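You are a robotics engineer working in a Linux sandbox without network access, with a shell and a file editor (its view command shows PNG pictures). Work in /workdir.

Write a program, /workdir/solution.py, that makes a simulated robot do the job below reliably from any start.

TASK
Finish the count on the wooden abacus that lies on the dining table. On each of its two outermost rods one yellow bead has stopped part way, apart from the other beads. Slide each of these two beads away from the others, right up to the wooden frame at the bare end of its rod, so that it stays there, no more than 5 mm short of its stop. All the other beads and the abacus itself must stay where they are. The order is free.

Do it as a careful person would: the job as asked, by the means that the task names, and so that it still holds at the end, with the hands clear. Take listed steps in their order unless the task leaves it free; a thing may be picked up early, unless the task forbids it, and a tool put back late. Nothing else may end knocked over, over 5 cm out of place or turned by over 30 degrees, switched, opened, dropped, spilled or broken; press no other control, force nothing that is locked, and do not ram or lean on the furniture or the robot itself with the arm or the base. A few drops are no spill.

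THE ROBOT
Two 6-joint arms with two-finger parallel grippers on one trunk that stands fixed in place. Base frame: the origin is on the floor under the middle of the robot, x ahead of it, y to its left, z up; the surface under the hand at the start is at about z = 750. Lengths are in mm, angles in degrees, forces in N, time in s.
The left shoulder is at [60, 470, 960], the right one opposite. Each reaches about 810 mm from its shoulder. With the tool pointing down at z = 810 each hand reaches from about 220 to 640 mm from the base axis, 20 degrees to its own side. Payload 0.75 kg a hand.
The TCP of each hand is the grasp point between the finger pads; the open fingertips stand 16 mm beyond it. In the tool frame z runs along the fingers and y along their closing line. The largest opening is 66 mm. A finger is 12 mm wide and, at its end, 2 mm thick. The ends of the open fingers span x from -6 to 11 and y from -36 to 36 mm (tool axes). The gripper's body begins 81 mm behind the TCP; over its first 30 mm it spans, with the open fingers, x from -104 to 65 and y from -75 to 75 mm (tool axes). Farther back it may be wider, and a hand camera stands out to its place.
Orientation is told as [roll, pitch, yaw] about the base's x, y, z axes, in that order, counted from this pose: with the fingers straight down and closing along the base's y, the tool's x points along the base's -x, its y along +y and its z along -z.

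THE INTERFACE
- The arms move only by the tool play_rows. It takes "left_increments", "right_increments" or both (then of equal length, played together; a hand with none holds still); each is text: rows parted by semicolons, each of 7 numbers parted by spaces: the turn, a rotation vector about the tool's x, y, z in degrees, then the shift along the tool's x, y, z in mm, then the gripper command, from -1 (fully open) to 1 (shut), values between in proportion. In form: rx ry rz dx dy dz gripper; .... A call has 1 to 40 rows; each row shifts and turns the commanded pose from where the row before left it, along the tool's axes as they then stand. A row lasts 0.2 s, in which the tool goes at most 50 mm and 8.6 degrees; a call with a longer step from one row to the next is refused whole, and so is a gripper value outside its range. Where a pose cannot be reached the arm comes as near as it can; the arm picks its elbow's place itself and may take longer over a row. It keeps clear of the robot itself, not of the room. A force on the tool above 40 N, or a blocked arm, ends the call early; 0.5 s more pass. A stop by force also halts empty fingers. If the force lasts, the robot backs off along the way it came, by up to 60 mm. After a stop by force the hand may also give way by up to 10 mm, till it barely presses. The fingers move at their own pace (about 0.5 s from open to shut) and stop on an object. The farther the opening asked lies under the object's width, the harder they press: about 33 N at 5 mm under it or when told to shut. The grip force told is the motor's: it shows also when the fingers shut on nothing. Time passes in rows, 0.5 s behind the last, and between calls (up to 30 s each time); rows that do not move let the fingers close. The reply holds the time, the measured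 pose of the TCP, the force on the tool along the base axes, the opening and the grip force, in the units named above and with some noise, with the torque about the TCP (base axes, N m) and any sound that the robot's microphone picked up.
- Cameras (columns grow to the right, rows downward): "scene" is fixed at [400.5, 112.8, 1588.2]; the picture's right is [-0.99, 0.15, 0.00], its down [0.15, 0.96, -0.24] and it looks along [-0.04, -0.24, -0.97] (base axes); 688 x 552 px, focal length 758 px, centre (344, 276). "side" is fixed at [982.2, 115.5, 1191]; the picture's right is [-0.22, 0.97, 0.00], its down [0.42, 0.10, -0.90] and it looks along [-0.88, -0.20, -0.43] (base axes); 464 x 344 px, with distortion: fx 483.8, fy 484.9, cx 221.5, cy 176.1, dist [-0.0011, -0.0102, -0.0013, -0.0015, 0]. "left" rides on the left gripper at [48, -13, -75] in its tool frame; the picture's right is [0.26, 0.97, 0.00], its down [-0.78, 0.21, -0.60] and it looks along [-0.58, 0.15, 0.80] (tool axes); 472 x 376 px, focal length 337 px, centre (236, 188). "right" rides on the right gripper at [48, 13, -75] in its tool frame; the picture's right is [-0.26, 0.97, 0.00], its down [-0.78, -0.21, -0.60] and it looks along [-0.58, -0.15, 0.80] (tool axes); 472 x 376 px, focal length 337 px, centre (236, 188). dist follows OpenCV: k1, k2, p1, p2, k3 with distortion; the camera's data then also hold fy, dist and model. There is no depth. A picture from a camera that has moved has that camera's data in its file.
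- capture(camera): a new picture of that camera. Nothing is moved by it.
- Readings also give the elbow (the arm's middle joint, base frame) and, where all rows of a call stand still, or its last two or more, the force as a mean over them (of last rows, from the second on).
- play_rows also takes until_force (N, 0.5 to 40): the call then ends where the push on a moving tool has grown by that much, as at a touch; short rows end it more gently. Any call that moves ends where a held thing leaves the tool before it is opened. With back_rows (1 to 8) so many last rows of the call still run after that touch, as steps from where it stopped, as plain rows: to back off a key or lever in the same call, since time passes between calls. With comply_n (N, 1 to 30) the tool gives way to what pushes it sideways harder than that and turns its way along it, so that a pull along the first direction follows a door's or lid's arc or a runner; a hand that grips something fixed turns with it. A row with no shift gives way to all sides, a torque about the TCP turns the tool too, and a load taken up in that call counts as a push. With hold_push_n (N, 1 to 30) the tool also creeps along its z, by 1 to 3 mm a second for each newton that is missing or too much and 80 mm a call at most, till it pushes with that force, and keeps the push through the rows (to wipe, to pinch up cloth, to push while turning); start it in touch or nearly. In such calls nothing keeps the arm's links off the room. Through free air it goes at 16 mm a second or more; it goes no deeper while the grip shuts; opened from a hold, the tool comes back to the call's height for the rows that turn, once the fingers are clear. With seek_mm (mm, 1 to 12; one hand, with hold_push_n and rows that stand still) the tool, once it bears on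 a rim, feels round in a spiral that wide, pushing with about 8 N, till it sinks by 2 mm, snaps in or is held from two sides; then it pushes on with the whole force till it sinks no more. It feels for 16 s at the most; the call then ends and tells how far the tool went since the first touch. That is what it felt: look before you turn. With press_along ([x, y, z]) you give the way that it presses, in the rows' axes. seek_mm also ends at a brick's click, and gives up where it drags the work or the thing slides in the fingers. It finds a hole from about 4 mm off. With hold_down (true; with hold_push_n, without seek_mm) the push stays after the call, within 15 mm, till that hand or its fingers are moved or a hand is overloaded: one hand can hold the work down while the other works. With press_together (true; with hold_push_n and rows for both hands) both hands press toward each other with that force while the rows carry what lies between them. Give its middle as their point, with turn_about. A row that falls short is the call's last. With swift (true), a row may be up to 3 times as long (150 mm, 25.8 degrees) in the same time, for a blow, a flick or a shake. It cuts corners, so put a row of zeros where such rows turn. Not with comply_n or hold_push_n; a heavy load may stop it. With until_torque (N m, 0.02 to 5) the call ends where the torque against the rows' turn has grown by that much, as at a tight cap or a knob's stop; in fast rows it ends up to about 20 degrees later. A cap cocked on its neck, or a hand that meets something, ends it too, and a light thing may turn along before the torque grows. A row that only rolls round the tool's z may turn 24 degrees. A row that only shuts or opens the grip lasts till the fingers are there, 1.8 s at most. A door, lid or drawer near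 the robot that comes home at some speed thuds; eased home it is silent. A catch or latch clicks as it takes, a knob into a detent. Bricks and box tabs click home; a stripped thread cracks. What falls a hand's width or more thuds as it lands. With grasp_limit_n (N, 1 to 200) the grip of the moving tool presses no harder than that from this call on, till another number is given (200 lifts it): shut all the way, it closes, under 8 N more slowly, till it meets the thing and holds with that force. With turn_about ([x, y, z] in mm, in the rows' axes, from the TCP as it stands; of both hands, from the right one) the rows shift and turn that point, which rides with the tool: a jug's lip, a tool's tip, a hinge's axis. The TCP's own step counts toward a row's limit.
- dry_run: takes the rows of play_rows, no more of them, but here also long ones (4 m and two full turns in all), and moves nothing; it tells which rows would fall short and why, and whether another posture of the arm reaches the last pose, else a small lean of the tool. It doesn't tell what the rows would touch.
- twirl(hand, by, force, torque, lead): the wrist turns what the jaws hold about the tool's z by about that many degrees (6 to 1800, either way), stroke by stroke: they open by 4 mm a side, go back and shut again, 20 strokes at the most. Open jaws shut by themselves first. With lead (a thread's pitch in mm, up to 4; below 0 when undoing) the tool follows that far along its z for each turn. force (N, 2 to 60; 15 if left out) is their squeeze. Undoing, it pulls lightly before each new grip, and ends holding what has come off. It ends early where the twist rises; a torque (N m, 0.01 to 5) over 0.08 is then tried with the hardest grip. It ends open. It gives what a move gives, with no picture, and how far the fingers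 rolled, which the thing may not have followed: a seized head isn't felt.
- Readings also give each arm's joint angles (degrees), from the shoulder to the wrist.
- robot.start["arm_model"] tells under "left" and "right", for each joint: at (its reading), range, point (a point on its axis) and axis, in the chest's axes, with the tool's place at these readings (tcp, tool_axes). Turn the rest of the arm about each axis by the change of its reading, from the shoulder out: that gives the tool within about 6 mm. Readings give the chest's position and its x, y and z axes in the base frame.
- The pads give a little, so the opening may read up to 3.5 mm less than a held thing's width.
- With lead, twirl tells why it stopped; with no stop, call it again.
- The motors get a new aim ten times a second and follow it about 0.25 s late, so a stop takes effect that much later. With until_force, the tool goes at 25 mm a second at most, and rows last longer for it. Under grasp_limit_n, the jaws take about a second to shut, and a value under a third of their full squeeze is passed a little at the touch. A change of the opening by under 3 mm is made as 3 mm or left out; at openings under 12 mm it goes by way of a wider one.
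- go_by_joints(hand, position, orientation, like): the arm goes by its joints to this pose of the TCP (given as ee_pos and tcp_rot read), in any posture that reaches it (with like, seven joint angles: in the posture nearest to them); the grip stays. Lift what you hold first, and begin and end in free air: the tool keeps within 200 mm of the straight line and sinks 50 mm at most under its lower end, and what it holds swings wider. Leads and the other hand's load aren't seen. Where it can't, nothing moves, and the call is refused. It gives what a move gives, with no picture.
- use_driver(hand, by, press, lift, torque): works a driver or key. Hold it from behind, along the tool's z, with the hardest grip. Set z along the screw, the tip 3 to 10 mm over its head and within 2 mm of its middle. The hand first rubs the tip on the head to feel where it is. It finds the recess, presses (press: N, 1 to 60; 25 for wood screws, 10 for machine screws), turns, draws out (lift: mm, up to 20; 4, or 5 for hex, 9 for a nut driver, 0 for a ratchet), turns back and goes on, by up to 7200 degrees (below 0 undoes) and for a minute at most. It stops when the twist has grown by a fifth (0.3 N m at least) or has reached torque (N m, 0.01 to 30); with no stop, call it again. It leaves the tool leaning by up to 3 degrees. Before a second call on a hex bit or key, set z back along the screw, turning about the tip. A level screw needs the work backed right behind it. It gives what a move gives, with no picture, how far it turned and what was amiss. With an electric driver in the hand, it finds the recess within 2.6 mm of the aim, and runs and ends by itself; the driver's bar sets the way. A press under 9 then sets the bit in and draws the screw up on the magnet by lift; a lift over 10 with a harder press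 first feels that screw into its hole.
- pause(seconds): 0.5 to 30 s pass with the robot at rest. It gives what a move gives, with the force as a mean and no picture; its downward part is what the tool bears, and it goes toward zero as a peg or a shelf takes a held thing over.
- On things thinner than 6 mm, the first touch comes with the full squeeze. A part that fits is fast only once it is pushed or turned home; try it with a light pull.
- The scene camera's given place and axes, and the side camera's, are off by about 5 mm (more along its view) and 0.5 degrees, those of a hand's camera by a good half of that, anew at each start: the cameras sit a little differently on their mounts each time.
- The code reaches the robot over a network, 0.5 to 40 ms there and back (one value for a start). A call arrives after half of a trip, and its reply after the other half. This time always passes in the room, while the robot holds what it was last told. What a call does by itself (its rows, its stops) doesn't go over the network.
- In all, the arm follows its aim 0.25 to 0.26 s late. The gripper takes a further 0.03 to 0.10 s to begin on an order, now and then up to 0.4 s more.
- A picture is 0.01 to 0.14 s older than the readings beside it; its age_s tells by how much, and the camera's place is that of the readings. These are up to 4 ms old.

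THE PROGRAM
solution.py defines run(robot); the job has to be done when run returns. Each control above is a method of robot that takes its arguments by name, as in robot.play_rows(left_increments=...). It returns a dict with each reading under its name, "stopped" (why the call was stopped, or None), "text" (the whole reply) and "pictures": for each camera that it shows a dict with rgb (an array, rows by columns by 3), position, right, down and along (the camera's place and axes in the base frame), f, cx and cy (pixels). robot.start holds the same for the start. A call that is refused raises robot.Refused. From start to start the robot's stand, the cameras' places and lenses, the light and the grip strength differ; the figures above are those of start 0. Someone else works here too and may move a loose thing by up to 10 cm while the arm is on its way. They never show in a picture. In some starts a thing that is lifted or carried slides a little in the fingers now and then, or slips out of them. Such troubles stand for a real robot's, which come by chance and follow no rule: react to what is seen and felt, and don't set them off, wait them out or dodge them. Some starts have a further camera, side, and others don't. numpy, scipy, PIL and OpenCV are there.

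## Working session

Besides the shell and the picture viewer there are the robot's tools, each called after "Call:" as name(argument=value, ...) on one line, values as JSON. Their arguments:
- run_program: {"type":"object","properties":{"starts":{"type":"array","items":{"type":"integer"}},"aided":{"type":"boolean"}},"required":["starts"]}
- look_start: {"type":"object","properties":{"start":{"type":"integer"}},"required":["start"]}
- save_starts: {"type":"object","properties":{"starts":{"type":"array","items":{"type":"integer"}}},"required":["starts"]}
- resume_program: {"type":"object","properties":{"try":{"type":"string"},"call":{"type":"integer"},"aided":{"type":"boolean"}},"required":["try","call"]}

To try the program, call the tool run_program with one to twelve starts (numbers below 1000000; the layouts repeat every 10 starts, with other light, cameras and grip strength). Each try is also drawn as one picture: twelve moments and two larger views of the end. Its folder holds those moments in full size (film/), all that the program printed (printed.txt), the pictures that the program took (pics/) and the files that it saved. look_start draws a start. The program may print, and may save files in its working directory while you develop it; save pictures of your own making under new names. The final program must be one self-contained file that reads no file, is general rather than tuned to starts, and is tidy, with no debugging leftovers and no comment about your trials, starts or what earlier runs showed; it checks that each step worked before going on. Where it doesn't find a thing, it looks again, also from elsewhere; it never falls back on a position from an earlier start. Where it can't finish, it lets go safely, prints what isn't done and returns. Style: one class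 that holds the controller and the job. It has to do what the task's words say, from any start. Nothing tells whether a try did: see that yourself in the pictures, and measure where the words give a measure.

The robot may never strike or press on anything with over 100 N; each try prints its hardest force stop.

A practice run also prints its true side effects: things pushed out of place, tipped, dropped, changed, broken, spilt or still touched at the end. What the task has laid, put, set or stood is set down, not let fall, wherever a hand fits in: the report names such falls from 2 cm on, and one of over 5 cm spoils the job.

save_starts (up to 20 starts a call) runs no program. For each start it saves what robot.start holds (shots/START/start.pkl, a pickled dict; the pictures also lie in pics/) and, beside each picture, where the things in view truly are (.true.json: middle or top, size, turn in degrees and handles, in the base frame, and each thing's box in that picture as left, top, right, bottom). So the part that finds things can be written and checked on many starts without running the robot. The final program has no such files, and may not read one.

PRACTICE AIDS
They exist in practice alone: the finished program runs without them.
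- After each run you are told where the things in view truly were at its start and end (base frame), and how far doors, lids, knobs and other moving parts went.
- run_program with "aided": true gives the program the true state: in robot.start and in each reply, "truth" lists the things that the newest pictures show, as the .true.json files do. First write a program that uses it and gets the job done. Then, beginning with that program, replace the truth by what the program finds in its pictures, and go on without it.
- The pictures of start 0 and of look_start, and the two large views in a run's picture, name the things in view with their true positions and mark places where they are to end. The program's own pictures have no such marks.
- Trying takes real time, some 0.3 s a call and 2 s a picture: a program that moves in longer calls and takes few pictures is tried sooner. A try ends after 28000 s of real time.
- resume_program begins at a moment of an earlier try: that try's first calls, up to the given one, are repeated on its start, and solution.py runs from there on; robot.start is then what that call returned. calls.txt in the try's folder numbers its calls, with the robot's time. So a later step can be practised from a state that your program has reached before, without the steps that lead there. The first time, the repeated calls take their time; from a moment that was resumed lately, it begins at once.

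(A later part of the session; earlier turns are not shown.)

View /workdir/dev/m0.png

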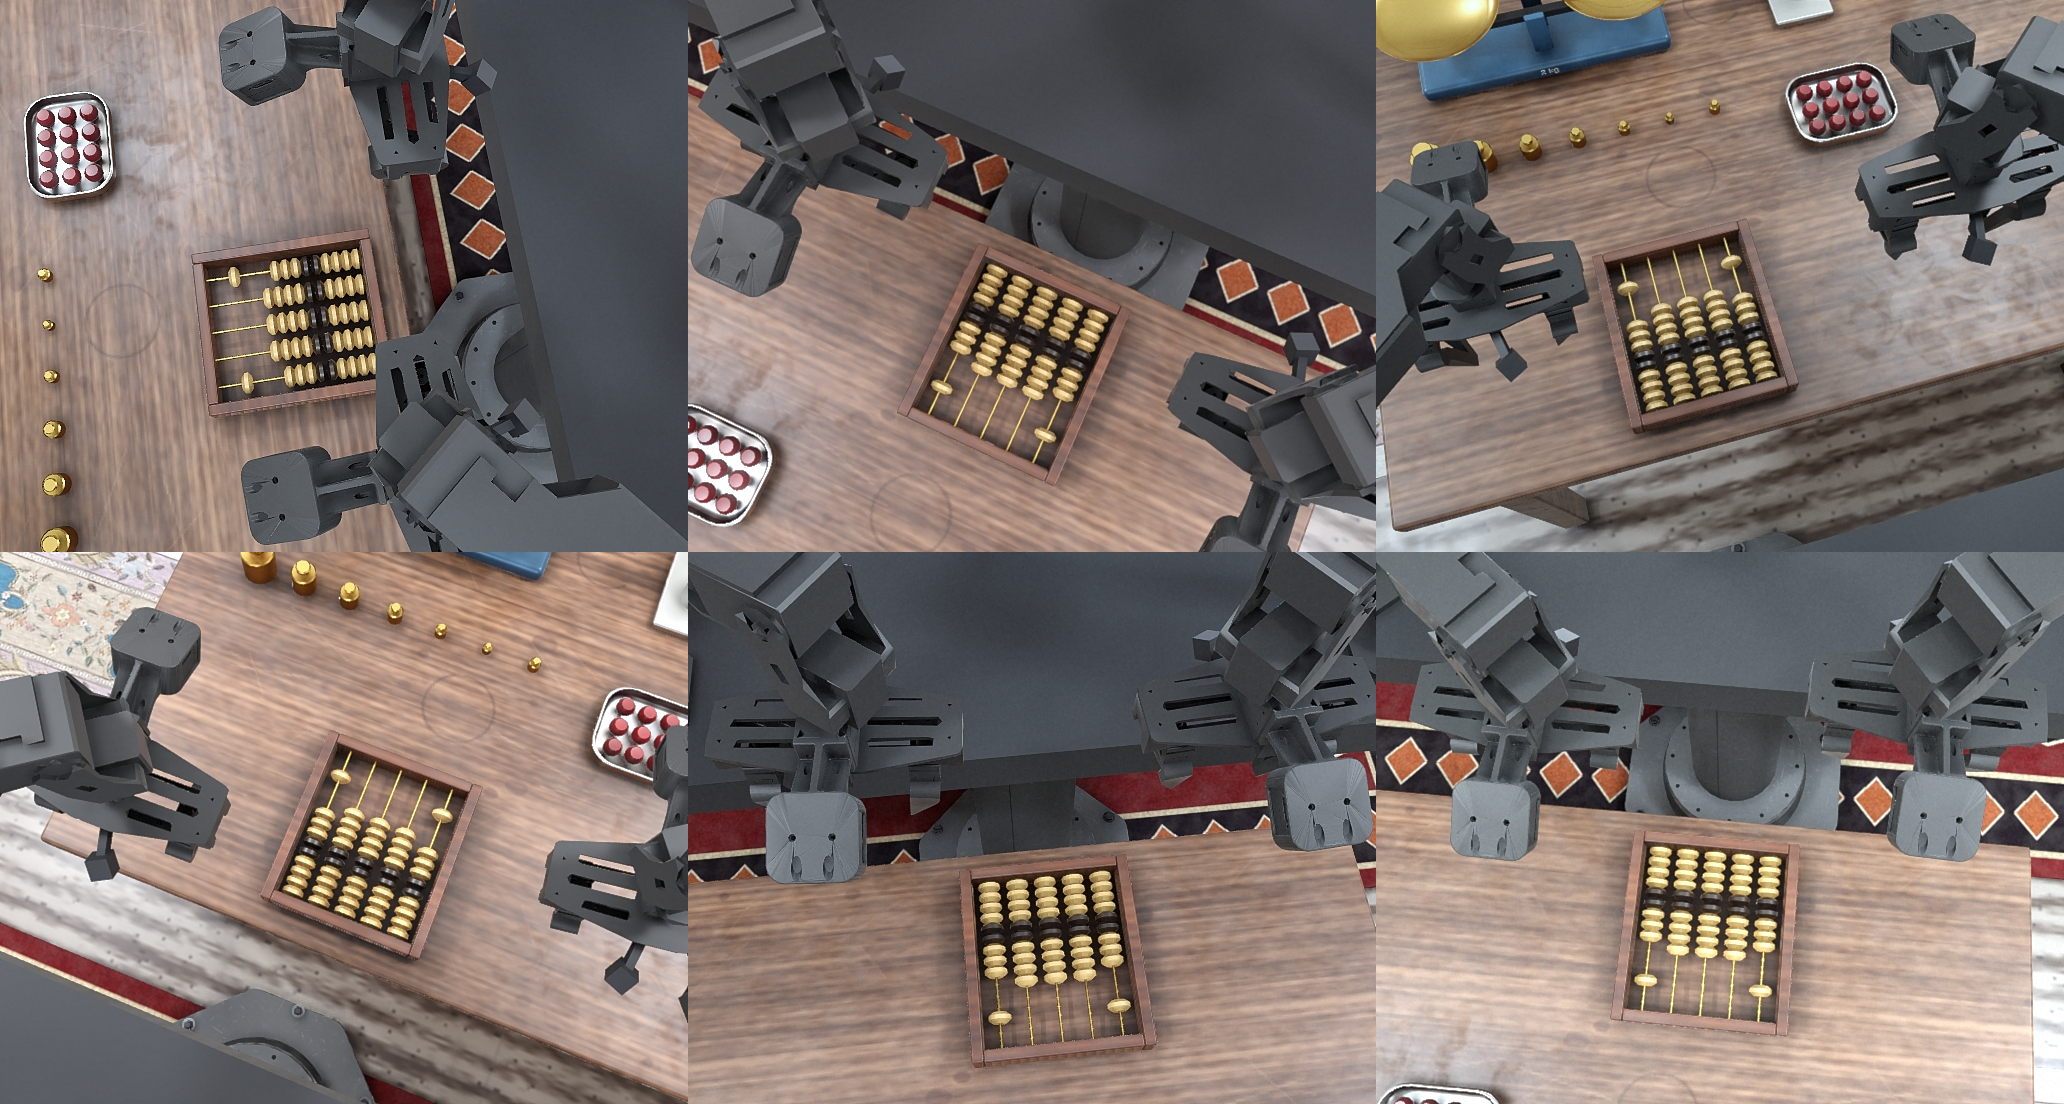

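View /workdir/dev/m1.png

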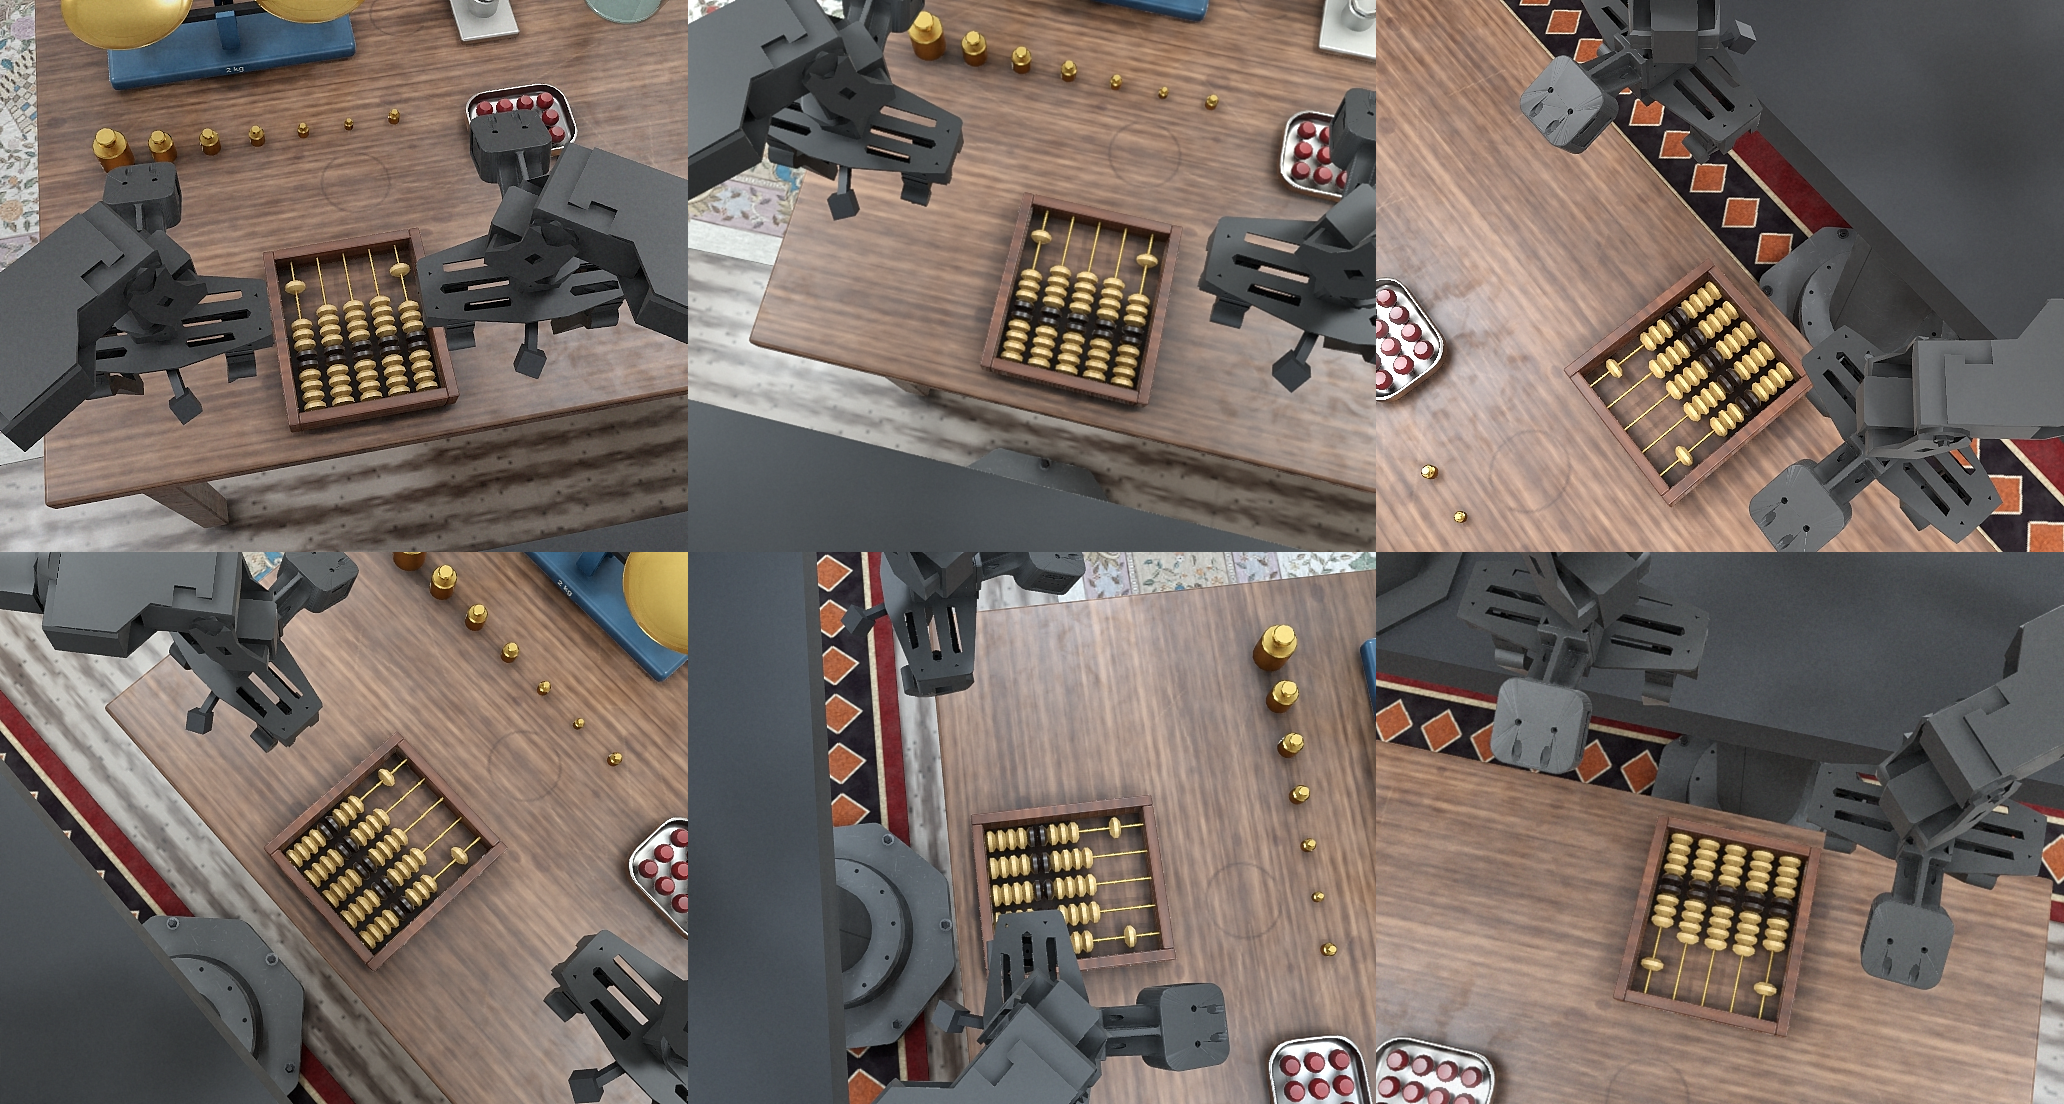

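```bash
cd /workdir; python3 - <<'E'
import pickle,numpy as np,cv2
def P(s,c): return pickle.load(open(f'/workdir/shots/{s}/start.pkl','rb'))['pictures'][c]
a=P(4,'scene')['rgb'][290:530,250:490]
b=P(7,'scene')['rgb'][180:420,270:510]
m=np.hstack([cv2.resize(x,None,fx=4,fy=4,interpolation=cv2.INTER_CUBIC) for x in (a,b)])
cv2.imwrite('dev/z.png',m[...,::-1])
rows=[]
for s in (0,2,9,13):
    rows.append(np.hstack([P(s,'left')['rgb'],P(s,'right')['rgb'],cv2.resize(P(s,'side')['rgb'],(472,376))]))
cv2.imwrite('dev/h.png',np.vstack(rows)[...,::-1])
E
```

```text
(no output)
```

View /workdir/dev/z.png

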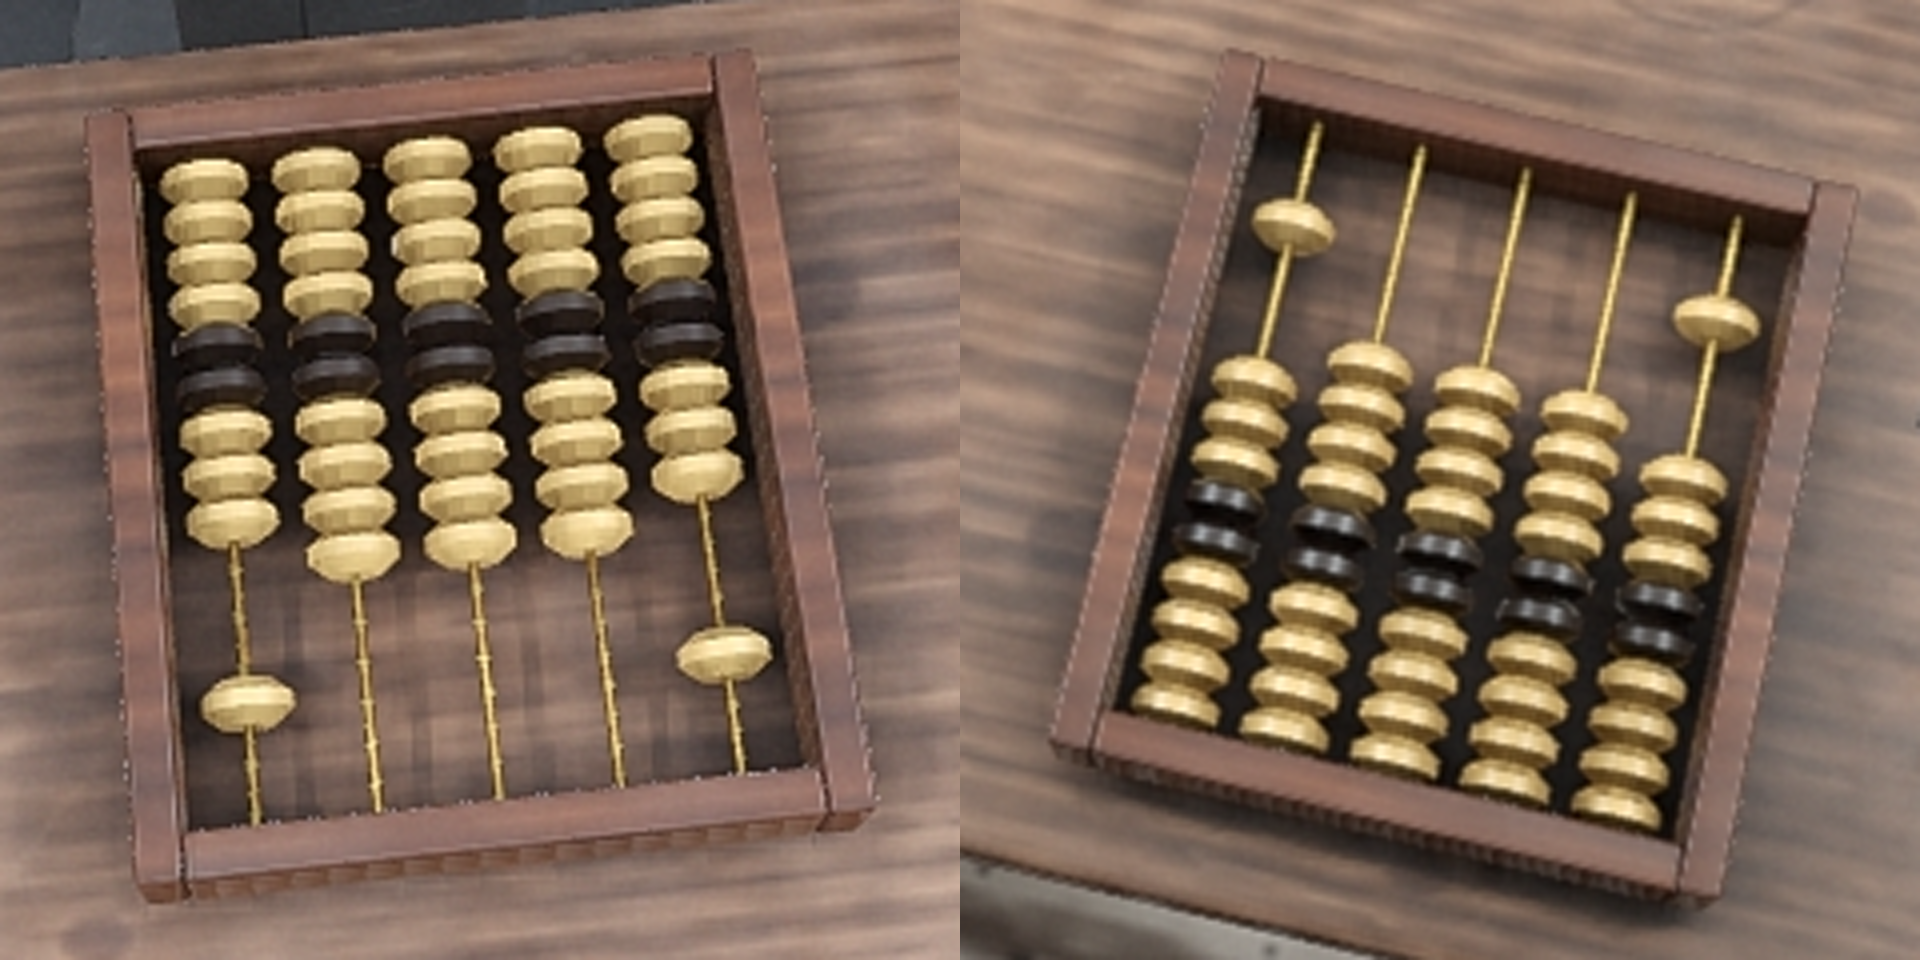

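View /workdir/dev/h.png

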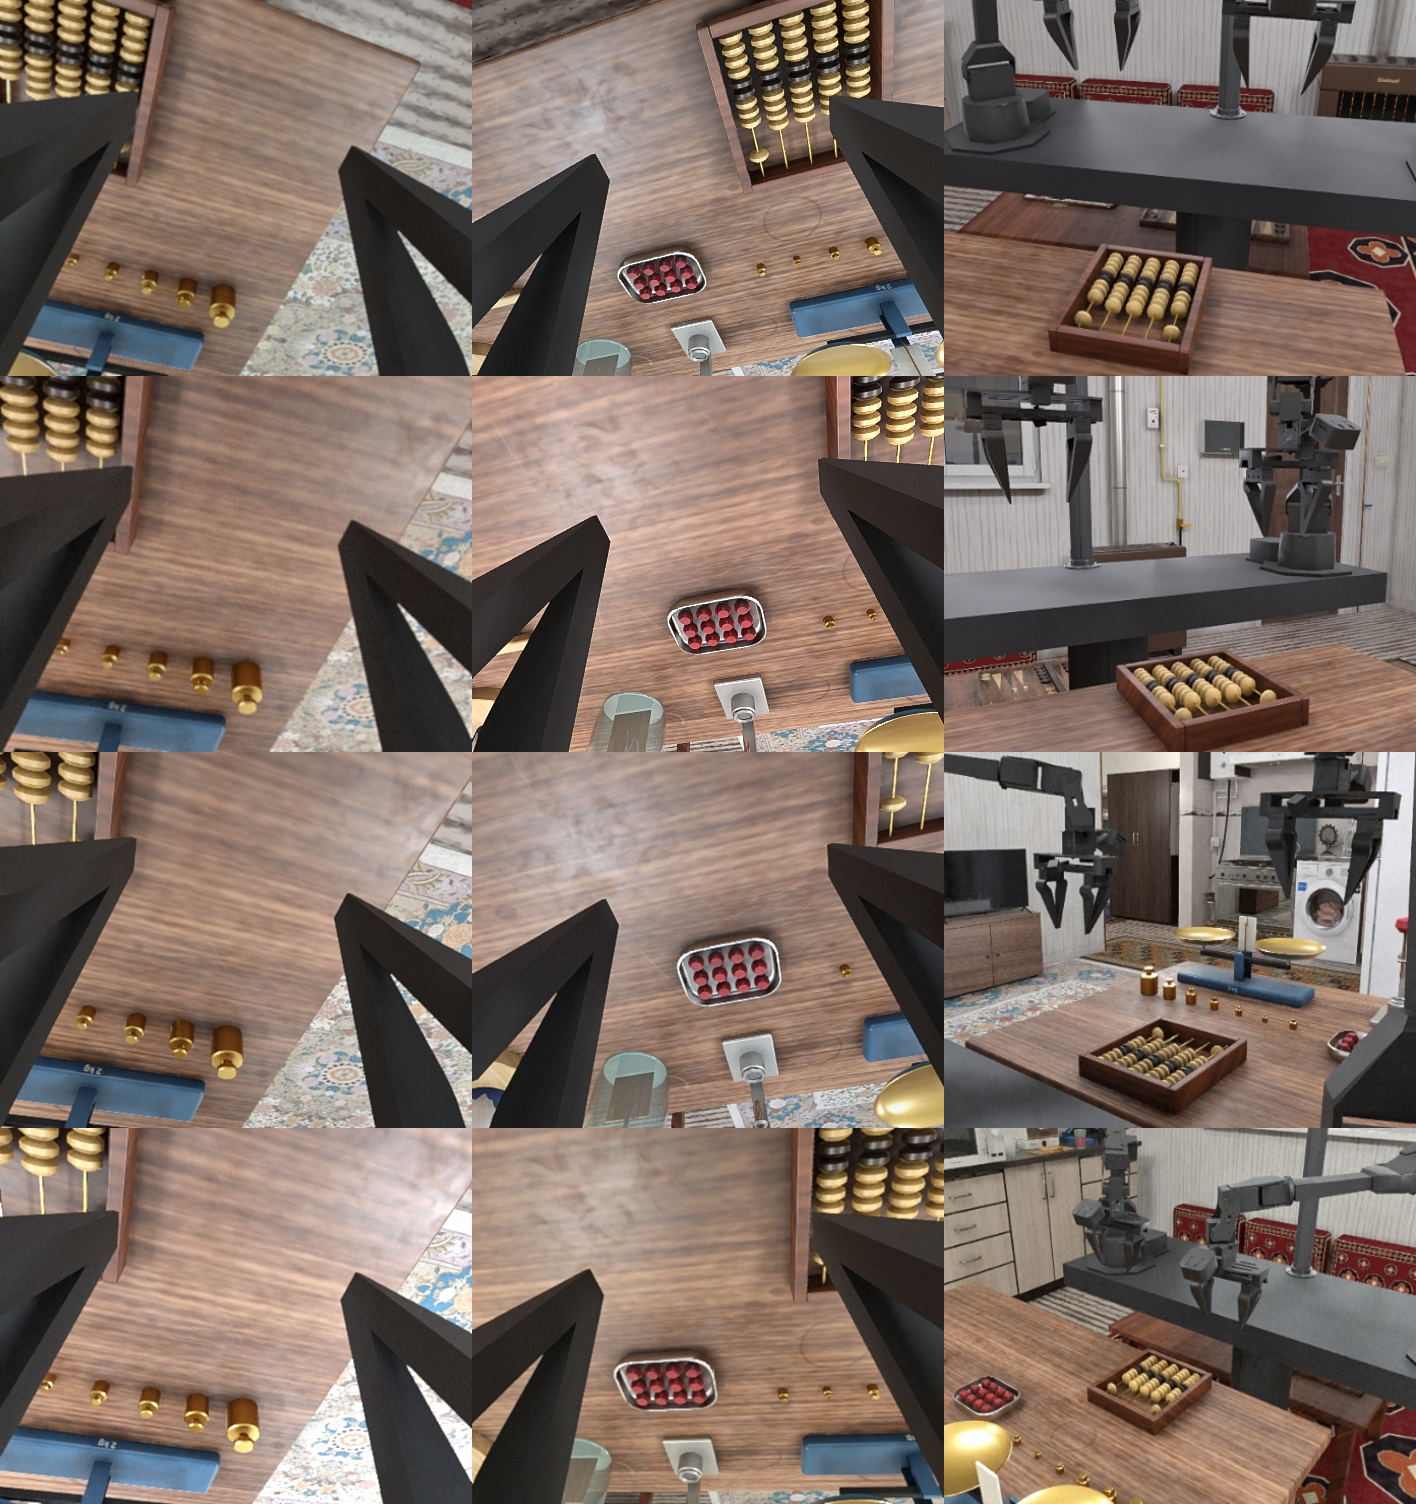

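```bash
cd /workdir; cat > dev/base.py <<'E'
import numpy as np, pickle, cv2, time
from scipy.spatial.transform import Rotation as Rot
R0=np.diag([-1.,1,-1])
def rpy2R(r): return Rot.from_euler('xyz',r,degrees=True).as_matrix()@R0
def R2rpy(R): return Rot.from_matrix(R@R0).as_euler('xyz',degrees=True)
def rv(v): return Rot.from_rotvec(v,degrees=True).as_matrix()
class X:
    def __init__(s,robot):
        s.r=robot; s.last=robot.start; s.log=[]
        s.cmd={h:s.pose(h) for h in('left','right')}; s.g={'left':-1,'right':-1}
    def pose(s,h): return np.array(s.last[h+'_ee_pos']),rpy2R(s.last[h+'_tcp_rot'])
    def rows(s,h,p,R,step=30,turn=7,n=None,hold=0):
        p0,Ra=s.cmd[h]; w=Rot.from_matrix(Ra.T@R).as_rotvec(degrees=True)
        n=n or max(1,int(np.ceil(max(np.linalg.norm(p-p0)/step,np.linalg.norm(w)/turn))))
        out=[];Rc=Ra
        for i in range(n):
            d=Rc.T@(p-p0)/n
            out.append(' '.join('%.4f'%v for v in(*(w/n),*d,s.g[h]))); Rc=Rc@rv(w/n)
        out+=['0 0 0 0 0 0 %.3f'%s.g[h]]*hold
        return out
    def move(s,h,p,R=None,tag='',**k):
        p=np.array(p,float); R=s.cmd[h][1] if R is None else R
        rows=s.rows(h,p,R,**k)
        for i in range(0,len(rows),40):
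            s.last=s.r.play_rows(**{h+'_increments':';'.join(rows[i:i+40])})
        s.cmd[h]=(p,R); q,Q=s.pose(h)
        print(tag,h,'t',s.last['t'],'cmd',p.round(1),'err',(q-p).round(1),'rot',Rot.from_matrix(Q@R.T).as_rotvec(degrees=True).round(1),'F',s.last[h+'_wrist_force'],s.last['stopped'] or '')
        s.log.append(('move',tag,h,p,R,{k:v for k,v in s.last.items()}))
    def cap(s,c,tag=''):
        o=s.r.capture(camera=c); s.log.append(('cap',tag,c,o,{k:v for k,v in s.last.items() if k!='pictures'})); return o
    def save(s): pickle.dump(s.log,open('log.pkl','wb'))
E
cat > dev/e1.py <<'E'
def run(robot):
    x=X(robot)
    T=[t for t in robot.start['truth']] if isinstance(robot.start['truth'],list) else robot.start['truth']['things']
    print(T[:2])
    b={t['name']:np.array(t['centre']) for t in T}
    for h,sg,name in(('right',-1,'bead 1 of the ten thousands'),('left',1,'bead 1 of the ones')):
        home=x.cmd[h]
        x.g[h]=1
        bead=b[name]
        x.move(h,[400,sg*250,1000],rpy2R([0,0,0]),'away')
        print(x.last['text'], list(x.last['pictures']))
        o=x.cap('scene'); print(o.keys(), o['text'])
        x.move(h,[400,sg*250,1000],rpy2R([0,0,sg*90]),'turn'); print(x.last[h+'_joint angles'])
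        x.move(h,[400,sg*250,1000],rpy2R([0,0,sg*179]),'turn'); print(x.last[h+'_joint angles'])
        R=rv([-sg*10,0,0])@rv([0,-25,0])@rpy2R([0,0,180])
        print(R.round(2))
        for hgt in(150,100,60,30):
            tip=bead+[-18,0,hgt]
            p=tip-16*R[:,2]
            if hgt==150: print(robot.dry_run(**{h+'_increments':';'.join(x.rows(h,p,R))})['text'])
            x.move(h,p,R,'h%d'%hgt,hold=1); print(x.last[h+'_joint angles'])
            x.cap(h,'h%d'%hgt)
        x.cap('scene'); x.cap('side')
        p=p+[0,0,10]
        x.move(h,p,R)
        for d in([2,0,0],)*8+([-2,0,0],)*8+([0,2,0],)*6+([0,-2,0],)*6+([0,0,2],)*6+([0,0,-2],)*6:
            p=p+d; x.move(h,p,R,str(d))
        x.move(h,p+[0,0,100],R)
        x.move(h,[350,sg*300,1000],R)
    x.save()
E
cat dev/base.py dev/e1.py > solution.py
```

```text
(no output)
```

Call:
run_program(starts=[0], aided=true)

```text
start 0: the program ran to its end; ended at 87 s after 116 calls; force stops 0; side effects: none; picture: runs/002_start0/film.png
truly, at the start (base frame, mm): bead 1 of the ones middle [487.0, 10.0, 769.0], slid to 35.0 (shut 0.0, open 60.0); bead 1 of the ten thousands middle [487.0, -110.0, 769.0], slid to 35.0 (shut 0.0, open 60.0); bead 10 of the ten thousands middle [348.0, -110.0, 769.0], slid to 0.0 (shut 0.0, open 60.0); bead 9 of the ten thousands middle [360.0, -110.0, 769.0], slid to 0.0 (shut 0.0, open 60.0); bead 8 of the ten thousands middle [371.0, -110.0, 769.0], slid to 0.0 (shut 0.0, open 60.0); bead 10 of the thousands middle [348.0, -80.0, 769.0], slid to 0.0 (shut 0.0, open 60.0); bead 10 of the ones middle [348.0, 10.0, 769.0], slid to 0.0 (shut 0.0, open 60.0); bead 7 of the ten thousands middle [383.0, -110.0, 769.0], slid to 0.0 (shut 0.0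, open 60.0); bead 9 of the thousands middle [360.0, -80.0, 769.0], slid to 0.0 (shut 0.0, open 60.0); bead 9 of the ones middle [360.0, 10.0, 769.0], slid to 0.0 (shut 0.0, open 60.0); bead 8 of the thousands middle [371.0, -80.0, 769.0], slid to 0.0 (shut 0.0, open 60.0); bead 8 of the ones middle [371.0, 10.0, 769.0], slid to 0.0 (shut 0.0, open 60.0); bead 6 of the ten thousands middle [394.0, -110.0, 769.0], slid to 0.0 (shut 0.0, open 60.0); bead 7 of the ones middle [383.0, 10.0, 769.0], slid to 0.0 (shut 0.0, open 60.0); bead 7 of the thousands middle [383.0, -80.0, 769.0], slid to 0.0 (shut 0.0, open 60.0); bead 5 of the ten thousands middle [406.0, -110.0, 769.0], slid to 0.0 (shut 0.0, open 60.0)
truly, at the end (base frame, mm): bead 1 of the ones middle [487.0, 10.0, 769.0], slid to 35.0 (shut 0.0, open 60.0); bead 1 of the ten thousands middle [487.0, -110.0, 769.0], slid to 35.0 (shut 0.0, open 60.0); sour cherry middle [634.0, -339.0, 763.0], turned 130.0 degrees; sour cherry middle [634.0, -313.0, 763.0], turned -140.0 degrees; sour cherry middle [660.0, -339.0, 763.0], turned -70.0 degrees; sour cherry middle [634.0, -287.0, 763.0], turned 41.0 degrees; sour cherry middle [660.0, -314.0, 763.0], turned -174.0 degrees; sour cherry middle [634.0, -261.0, 763.0], turned 176.0 degrees; sour cherry middle [660.0, -287.0, 763.0], turned 7.0 degrees; sour cherry middle [686.0, -339.0, 763.0], turned 82.0 degrees; tray of sour cherries middle [660.0, -300.0, 760.0], turned -90.0 degrees; sour cherry middle [686.0, -313.0, 763.0], turned 1.0 degrees
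truly, parts that move: bead 1 of the ones slides from 0 (shut) to 60 (open) mm: 35 at the start, 35 to 35 on the way, 35 at the end; bead 1 of the ten thousands slides from 0 (shut) to 60 (open) mm: 35 at the start, 35 to 35 on the way, 35 at the end; bead 10 of the ten thousands slides from 0 (shut) to 60 (open) mm: 0 at the start, 0 to 0 on the way, 0 at the end; bead 9 of the ten thousands slides from 0 (shut) to 60 (open) mm: 0 at the start, 0 to 0 on the way, 0 at the end; bead 8 of the ten thousands slides from 0 (shut) to 60 (open) mm: 0 at the start, 0 to 0 on the way, 0 at the end; bead 10 of the thousands slides from 0 (shut) to 60 (open) mm: 0 at the start, 0 to 0 on the way, 0 at the end; bead 10 of the ones slides from 0 (shut) to 60 (open) mm: 0 at the start, 0 to 0 on the way, 0 at the end; bead 7 of the ten thousands slides from 0 (shut) to 60 (open) mm: 0 at the start, 0 to 0 on the way, 0 at the end
462.2  22.5 823.3] err [-85.2 269.   68.3] rot [ 16.1  21.2 -39. ] F [-2.4, -0.1, -8.4] 
[0, 2, 0] left t 70.2 cmd [462.2  24.5 823.3] err [-84.2 269.   68.6] rot [ 16.1  21.2 -39. ] F [-1.3, 0.0, -7.4] 
[0, -2, 0] left t 70.9 cmd [462.2  22.5 823.3] err [-84.  271.   68.7] rot [ 16.1  21.2 -39. ] F [2.6, -0.6, -5.7] 
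[0, -2, 0] left t 71.6 cmd [462.2  20.5 823.3] err [-85.3 270.4  68.7] rot [ 16.1  21.2 -39. ] F [3.2, -1.0, -5.5] 
[0, -2, 0] left t 72.3 cmd [462.2  18.5 823.3] err [-86.1 271.2  69. ] rot [ 16.1  21.1 -38.9] F [5.1, -1.7, -4.9] 
[0, -2, 0] left t 73.0 cmd [462.2  16.5 823.3] err [-86.8 271.3  69. ] rot [ 16.1  21.1 -38.9] F [1.0, 2.0, -4.7] 
[0, -2, 0] left t 73.7 cmd [462.2  14.5 823.3] err [-87.1 272.3  69.1] rot [ 16.1  21.1 -38.9] F [5.8, -1.4, -3.9] 
[0, -2, 0] left t 74.4 cmd [462.2  12.5 823.3] err [-88.  272.7  69.2] rot [ 16.1  21.1 -38.9] F [10.1, -4.3, -3.0] 
[0, 0, 2] left t 75.1 cmd [462.2  12.5 825.3] err [-88.9 271.8  67.4] rot [ 16.   21.2 -39.1] F [3.4, 0.4, -7.3] 
[0, 0, 2] left t 75.8 cmd [462.2  12.5 827.3] err [-89.3 272.2  66.2] rot [ 16.1  21.4 -39.1] F [-2.3, 1.7, -8.9] 
[0, 0, 2] left t 76.5 cmd [462.2  12.5 829.3] err [-89.6 272.3  64.5] rot [ 16.1  21.5 -39.1] F [-0.3, 1.8, -9.4] 
[0, 0, 2] left t 77.2 cmd [462.2  12.5 831.3] err [-89.  271.5  64.1] rot [ 16.1  21.5 -39.1] F [-0.2, 1.6, -9.5] 
[0, 0, 2] left t 77.9 cmd [462.2  12.5 833.3] err [-88.1 270.6  64. ] rot [ 16.1  21.5 -39. ] F [-0.8, 1.4, -9.5] 
[0, 0, 2] left t 78.6 cmd [462.2  12.5 835.3] err [-88.4 269.7  63.1] rot [ 16.1  21.5 -39. ] F [0.1, 1.2, -9.9] 
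[0, 0, -2] left t 79.3 cmd [462.2  12.5 833.3] err [-88.2 269.6  65.4] rot [ 16.1  21.5 -39. ] F [2.2, 0.0, -7.7] 
[0, 0, -2] left t 80.0 cmd [462.2  12.5 831.3] err [-88.1 269.2  67.6] rot [ 16.1  21.4 -39.1] F [7.5, -3.0, -3.0] 
[0, 0, -2] left t 80.7 cmd [462.2  12.5 829.3] err [-87.1 268.8  69.5] rot [ 16.   21.1 -39.1] F [9.7, -4.6, -0.9] 
[0, 0, -2] left t 81.4 cmd [462.2  12.5 827.3] err [-87.1 268.7  70.5] rot [ 16.   20.9 -38.9] F [11.2, -5.7, -0.5] 
[0, 0, -2] left t 82.1 cmd [462.2  12.5 825.3] err [-88.4 269.5  70.5] rot [ 16.   20.9 -38.9] F [12.5, -6.4, 0.1] 
[0, 0, -2] left t 82.8 cmd [462.2  12.5 823.3] err [-89.4 270.   71. ] rot [ 16.   21.  -38.9] F [12.3, -7.1, -0.4] 
 left t 84.1 cmd [462.2  12.5 923.3] err [-68.9 237.3  59.3] rot [ 15.9  21.  -39. ] F [-3.7, 4.0, -8.1] 
 left t 86.8 cmd [ 350.  300. 1000.] err [168.9 193.1 143.3] rot [ 15.4  20.  -38.9] F [-24.7, -1.7, -16.7]
```

```bash
cd /workdir/runs/002_start0; ls . pics film; cut -c1-220 printed.txt | head -110; head -20 calls.txt | cut -c1-200
```

```text
.:
calls.txt
film
film.png
log.pkl
pics
printed.txt
solution.py

film:
00_0s.png
01_7s.png
02_11s.png
03_22s.png
04_33s.png
05_39s.png
06_45s.png
07_50s.png
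08_60s.png
09_71s.png
10_76s.png
11_87s.png

pics:
000_left.json
000_left.png
000_right.json
000_right.png
000_scene.json
000_scene.png
000_side.json
000_side.png
002_scene.json
002_scene.png
008_right.json
008_right.png
010_right.json
010_right.png
012_right.json
012_right.png
014_right.json
014_right.png
015_scene.json
015_scene.png
016_side.json
016_side.png
067_scene.json
067_scene.png
073_left.json
073_left.png
075_left.json
075_left.png
077_left.json
077_left.png
079_left.json
079_left.png
080_scene.json
080_scene.png
081_side.json
081_side.png
[{'name': 'bead 1 of the ones', 'centre': [487.0, 10.0, 769.0], 'moves': 'slides', 'axis': [1.0, 0.0, 0.0], 'now': 35.0, 'shut_open': [0.0, 60.0]}, {'name': 'bead 1 of the ten thousands', 'centre': [487.0, -110.0, 769.0]
away right t 1.5 cmd [ 400. -250. 1000.] err [ 0.6  2.8 -1.5] rot [-0.5  1.2 -0.1] F [13.8, 10.0, 3.9] 
t: 1.5
left_ee_pos: [337.2, 108.4, 1039.2]
left_tcp_rot: [0.6, 0.5, 0.0]
left_wrist_force: [3.2, -4.4, 3.1]
left_moment: [0.26, 0.22, 0.01]
left_finger_gap: 66.1
left_grasp_force: 0.0
left_joint angles: [52.5, 20.1, 0.0, 66.6, 0.1, 94.1, 52.4]
left_elbow: [157.1, 344.0, 1221.0]
right_ee_pos: [400.6, -247.2, 998.5]
right_tcp_rot: [-0.5, 1.2, -0.1]
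right_wrist_force: [13.8, 10.0, 3.9]
right_moment: [-0.24, 0.25, -0.05]
right_finger_gap: 0.0
right_grasp_force: 26.1
right_joint angles: [33.1, 10.9, 0.0, 87.8, 0.3, 82.6, 33.1]
right_elbow: [156.1, -407.2, 1242.9]
right joints allow a turn about the tool's z of: [140.0, -200.0]
chest position: [-0.0, -0.1, 960.1]
chest axes: [[1.0, 0.0, 0.0], [0.0, 1.0, 0.0], [0.0, 0.0, 1.0]] []
dict_keys(['stopped', 'text', 'taken', 'truth', 'pictures']) taken
turn right t 4.6 cmd [ 400. -250. 1000.] err [ 0.3  0.6 -6.9] rot [-0.2  1.2  0.6] F [5.7, 4.5, -3.0] 
[32.7, 10.6, 0.0, 89.2, 0.5, 81.3, 122.0]
turn right t 6.9 cmd [ 400. -250. 1000.] err [ 1.8 -0.4 -7. ] rot [ 0.2  0.9 36.2] F [13.9, 10.9, 2.7] 
[32.5, 10.6, 0.0, 89.2, 0.5, 81.0, 175.1]
[[ 0.91 -0.    0.42]
 [-0.07 -0.98  0.16]
 [ 0.42 -0.17 -0.89]]
right hand would fall short: row 1, 2, 3, 4, 5 (row 1: joint 6 at its end (1 is at the shoulder); short by 20.0 mm and 3.0 degrees; another posture of the arm reaches the last pose)
h150 right t 7.6 cmd [ 462.2 -112.5  933.3] err [ -59.5 -133.    57.4] rot [-15.9  21.   38.8] F [14.1, 8.1, 4.2] 
[32.5, 10.5, 0.0, 89.8, 1.6, 79.4, 175.3]
h100 right t 8.8 cmd [ 462.2 -112.5  883.3] err [ -73.7 -149.3   62. ] rot [-15.9  21.   38.8] F [13.8, 9.5, 0.2] 
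[31.5, 9.0, 0.0, 100.9, 1.8, 69.8, 174.0]
h60 right t 9.9 cmd [ 462.2 -112.5  843.3] err [ -83.1 -164.3   67.5] rot [-15.8  21.1  38.8] F [12.5, 8.9, -0.9] 
[30.3, 8.8, 0.0, 108.3, 1.9, 62.6, 172.4]
h30 right t 10.8 cmd [ 462.2 -112.5  813.3] err [ -89.7 -174.2   74.6] rot [-15.6  20.1  38.8] F [6.5, 5.6, 2.2] 
[29.4, 8.8, 0.0, 113.5, 2.1, 56.6, 171.2]
 right t 11.5 cmd [ 462.2 -112.5  823.3] err [ -90.7 -174.6   66.8] rot [-15.7  20.9  38.8] F [-3.3, -2.9, -7.2] 
[2, 0, 0] right t 12.2 cmd [ 464.2 -112.5  823.3] err [ -89.9 -173.    69.7] rot [-15.6  20.5  38.8] F [-6.6, -4.6, -5.8] 
[2, 0, 0] right t 12.9 cmd [ 466.2 -112.5  823.3] err [ -91.2 -172.2   70.5] rot [-15.6  20.3  38.8] F [-7.6, -5.1, -4.2] 
[2, 0, 0] right t 13.6 cmd [ 468.2 -112.5  823.3] err [ -91.9 -170.4   72.1] rot [-15.6  20.   38.7] F [-10.6, -7.4, -1.8] 
[2, 0, 0] right t 14.3 cmd [ 470.2 -112.5  823.3] err [ -91.2 -167.8   72.7] rot [-15.5  19.7  38.7] F [-11.8, -7.7, -2.2] 
[2, 0, 0] right t 15.0 cmd [ 472.2 -112.5  823.3] err [ -91.6 -166.4   72.2] rot [-15.5  19.7  38.7] F [-11.5, -7.3, -1.4] 
[2, 0, 0] right t 15.7 cmd [ 474.2 -112.5  823.3] err [ -92.9 -165.8   71.8] rot [-15.5  19.7  38.7] F [-11.5, -7.7, -1.2] 
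[2, 0, 0] right t 16.4 cmd [ 476.2 -112.5  823.3] err [ -93.  -164.6   71.1] rot [-15.5  19.7  38.7] F [-12.2, -7.5, -1.9] 
[2, 0, 0] right t 17.1 cmd [ 478.2 -112.5  823.3] err [ -93.6 -163.5   70.7] rot [-15.5  19.7  38.6] F [-11.6, -7.8, -2.0] 
[-2, 0, 0] right t 17.8 cmd [ 476.2 -112.5  823.3] err [ -91.6 -163.4   70.7] rot [-15.5  19.8  38.7] F [-4.4, -2.4, -0.8] 
[-2, 0, 0] right t 18.5 cmd [ 474.2 -112.5  823.3] err [ -89.7 -163.4   70.7] rot [-15.5  19.8  38.7] F [-0.2, -0.7, 0.6] 
[-2, 0, 0] right t 19.2 cmd [ 472.2 -112.5  823.3] err [ -88.1 -163.7   70.3] rot [-15.5  19.9  38.7] F [7.2, 3.3, 0.9] 
[-2, 0, 0] right t 19.9 cmd [ 470.2 -112.5  823.3] err [ -88.4 -165.2   68.3] rot [-15.6  20.3  38.8] F [10.1, 6.7, 0.1] 
[-2, 0, 0] right t 20.6 cmd [ 468.2 -112.5  823.3] err [ -88.9 -166.6   66.4] rot [-15.7  20.7  38.8] F [13.6, 7.4, -1.9] 
[-2, 0, 0] right t 21.3 cmd [ 466.2 -112.5  823.3] err [ -88.2 -167.5   66.1] rot [-15.7  20.8  38.8] F [12.2, 9.4, -2.9] 
[-2, 0, 0] right t 22.0 cmd [ 464.2 -112.5  823.3] err [ -88.4 -168.6   66. ] rot [-15.7  21.   38.7] F [12.9, 8.7, -2.0] 
[-2, 0, 0] right t 22.7 cmd [ 462.2 -112.5  823.3] err [ -88.  -169.9   67.1] rot [-15.7  20.9  38.8] F [13.2, 8.8, -2.7] 
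[0, 2, 0] right t 23.4 cmd [ 462.2 -110.5  823.3] err [ -88.3 -172.2   67.3] rot [-15.7  20.9  38.8] F [13.4, 5.9, -2.7] 
[0, 2, 0] right t 24.1 cmd [ 462.2 -108.5  823.3] err [ -90.4 -172.4   67.1] rot [-15.7  21.   38.7] F [13.6, 6.5, -1.4] 
[0, 2, 0] right t 24.8 cmd [ 462.2 -106.5  823.3] err [ -91.4 -173.1   67.4] rot [-15.7  20.9  38.7] F [12.4, 6.3, -2.3] 
[0, 2, 0] right t 25.5 cmd [ 462.2 -104.5  823.3] err [ -92.7 -173.2   67.3] rot [-15.7  20.9  38.8] F [11.8, 5.0, -3.7] 
[0, 2, 0] right t 26.2 cmd [ 462.2 -102.5  823.3] err [ -93.9 -173.7   68. ] rot [-15.7  20.9  38.8] F [11.4, 5.9, -2.4] 
[0, 2, 0] right t 26.9 cmd [ 462.2 -100.5  823.3] err [ -95.1 -174.9   67.6] rot [-15.7  21.   38.8] F [12.3, 6.6, -2.0] 
[0, -2, 0] right t 27.6 cmd [ 462.2 -102.5  823.3] err [ -95.3 -172.7   67.6] rot [-15.7  21.   38.8] F [6.7, 5.0, -4.0] 
[0, -2, 0] right t 28.3 cmd [ 462.2 -104.5  823.3] err [ -95.  -171.1   67.7] rot [-15.7  20.9  38.8] F [6.1, 3.8, -5.0] 
[0, -2, 0] right t 29.0 cmd [ 462.2 -106.5  823.3] err [ -93.3 -172.1   67.8] rot [-15.7  21.   38.8] F [3.5, 4.0, -6.5] 
[0, -2, 0] right t 29.7 cmd [ 462.2 -108.5  823.3] err [ -92.4 -171.3   68. ] rot [-15.7  21.   38.7] F [2.1, 1.7, -7.0] 
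[0, -2, 0] right t 30.4 cmd [ 462.2 -110.5  823.3] err [ -91.3 -171.8   68.2] rot [-15.7  21.   38.7] F [1.9, 1.9, -6.8] 
[0, -2, 0] right t 31.1 cmd [ 462.2 -112.5  823.3] err [ -90.3 -171.5   68.5] rot [-15.7  21.   38.8] F [-2.6, 0.8, -6.5] 
[0, 0, 2] right t 31.8 cmd [ 462.2 -112.5  825.3] err [ -90.6 -171.7   66.9] rot [-15.7  21.2  38.8] F [-2.4, -1.1, -9.1] 
[0, 0, 2] right t 32.5 cmd [ 462.2 -112.5  827.3] err [ -88.7 -170.6   67.3] rot [-15.7  21.   38.8] F [-3.5, -1.7, -6.2] 
[0, 0, 2] right t 33.2 cmd [ 462.2 -112.5  829.3] err [ -88.  -170.2   66.9] rot [-15.7  21.1  38.8] F [-3.1, -1.5, -7.5] 
[0, 0, 2] right t 33.9 cmd [ 462.2 -112.5  831.3] err [ -88.  -170.    66.6] rot [-15.7  21.2  38.8] F [-2.3, -1.4, -8.0] 
[0, 0, 2] right t 34.6 cmd [ 462.2 -112.5  833.3] err [ -87.  -169.4   66.6] rot [-15.7  21.2  38.8] F [-3.7, -2.0, -7.9] 
[0, 0, 2] right t 35.3 cmd [ 462.2 -112.5  835.3] err [ -87.3 -169.6   65.1] rot [-15.8  21.4  38.8] F [-0.5, -0.4, -9.0] 
[0, 0, -2] right t 36.0 cmd [ 462.2 -112.5  833.3] err [ -86.3 -169.2   67.3] rot [-15.7  21.1  38.8] F [8.4, 3.1, -3.6] 
[0, 0, -2] right t 36.7 cmd [ 462.2 -112.5  831.3] err [ -85.4 -168.5   69.2] rot [-15.7  20.7  38.8] F [13.8, 6.8, 0.0] 
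[0, 0, -2] right t 37.4 cmd [ 462.2 -112.5  829.3] err [ -86.4 -168.9   69.2] rot [-15.7  20.6  38.8] F [12.1, 7.4, -0.8] 
[0, 0, -2] right t 38.1 cmd [ 462.2 -112.5  827.3] err [ -87.  -169.5   69.7] rot [-15.6  20.6  38.7] F [12.2, 7.0, -0.8] 
[0, 0, -2] right t 38.8 cmd [ 462.2 -112.5  825.3] err [ -87.4 -169.5   70.9] rot [-15.6  20.5  38.7] F [11.0, 7.3, -1.2] 
[0, 0, -2] right t 39.5 cmd [ 462.2 -112.5  823.3] err [ -88.  -170.    71.4] rot [-15.6  20.5  38.8] F [10.5, 7.4, 1.0] 
 right t 40.8 cmd [ 462.2 -112.5  923.3] err [ -66.1 -137.    59.5] rot [-15.6  20.4  38.8] F [-6.5, -5.6, -6.0] 
 right t 43.0 cmd [ 350. -300. 1000.] err [ 100.5 -122.6  127.5] rot [-15.3  19.5  38.7] F [-16.2, -1.1, -12.3] 
away left t 44.6 cmd [ 400.  250. 1000.] err [-1.1 -2.4 -6. ] rot [ 0.5  1.3 -0. ] F [15.8, -10.5, 2.8] 
t: 44.6
left_ee_pos: [398.9, 247.6, 994.0]
left_tcp_rot: [0.5, 1.3, 0.0]
left_wrist_force: [15.8, -10.5, 2.8]
left_moment: [0.34, 0.32, 0.01]
left_finger_gap: 0.0
left_grasp_force: 23.5
left_joint angles: [33.1, 10.8, 0.0, 88.8, 0.3, 81.8, 33.1]
left_elbow: [156.1, 407.1, 1244.1]
right_ee_pos: [451.2, -423.2, 1128.5]
right_tcp_rot: [-1.7, 2.0, -143.2]
right_wrist_force: [-15.1, -1.1, -10.0]
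right_moment: [-0.05, -0.35, -0.04]
right_finger_gap: 0.0
right_grasp_force: 26.0
right_joint angles: [5.5, 8.1, 0.0, 66.5, 2.6, 104.4, 149.3]
right_elbow: [160.8, -460.2, 1248.9]
left joints allow a turn about the tool's z of: [200.0, -140.0]
chest position: [-0.0, -0.1, 960.1]
chest axes: [[1.0, 0.0, 0.0], [0.0, 1.0, 0.0], [0.0, 0.0, 1.0]] []
dict_keys(['stopped', 'text', 'taken', 'truth', 'pictures']) taken
turn left t 47.8 cmd [ 400.  250. 1000.] err [ 0.5 -0.7 -6.1] rot [ 0.   0.9 -0.5] F [1.9, -3.1, -3.7] 
[32.7, 10.4, 0.0, 89.3, 0.6, 81.0, 122.0]
turn left t 50.1 cmd [ 400.  250. 1000.] err [ 0.4 -0.2 -6.7] rot [ -0.5   0.9 -36.5] F [7.0, -4.9, -1.4] 
[32.5, 10.3, 0.0, 89.5, 0.7, 80.9, 174.8]
[[ 0.91 -0.    0.42]
 [ 0.07 -0.98 -0.16]
1 1.5 s play_rows
2 1.5 s capture
3 4.6 s play_rows
4 6.9 s play_rows
5 6.9 s dry_run
6 7.6 s play_rows
7 7.6 s capture
8 8.8 s play_rows
9 8.8 s capture
10 9.9 s play_rows
11 9.9 s capture
12 10.8 s play_rows
13 10.8 s capture
14 10.8 s capture
15 10.8 s capture
16 11.5 s play_rows
17 12.2 s play_rows
18 12.9 s play_rows
19 13.6 s play_rows
20 14.3 s play_rows
```

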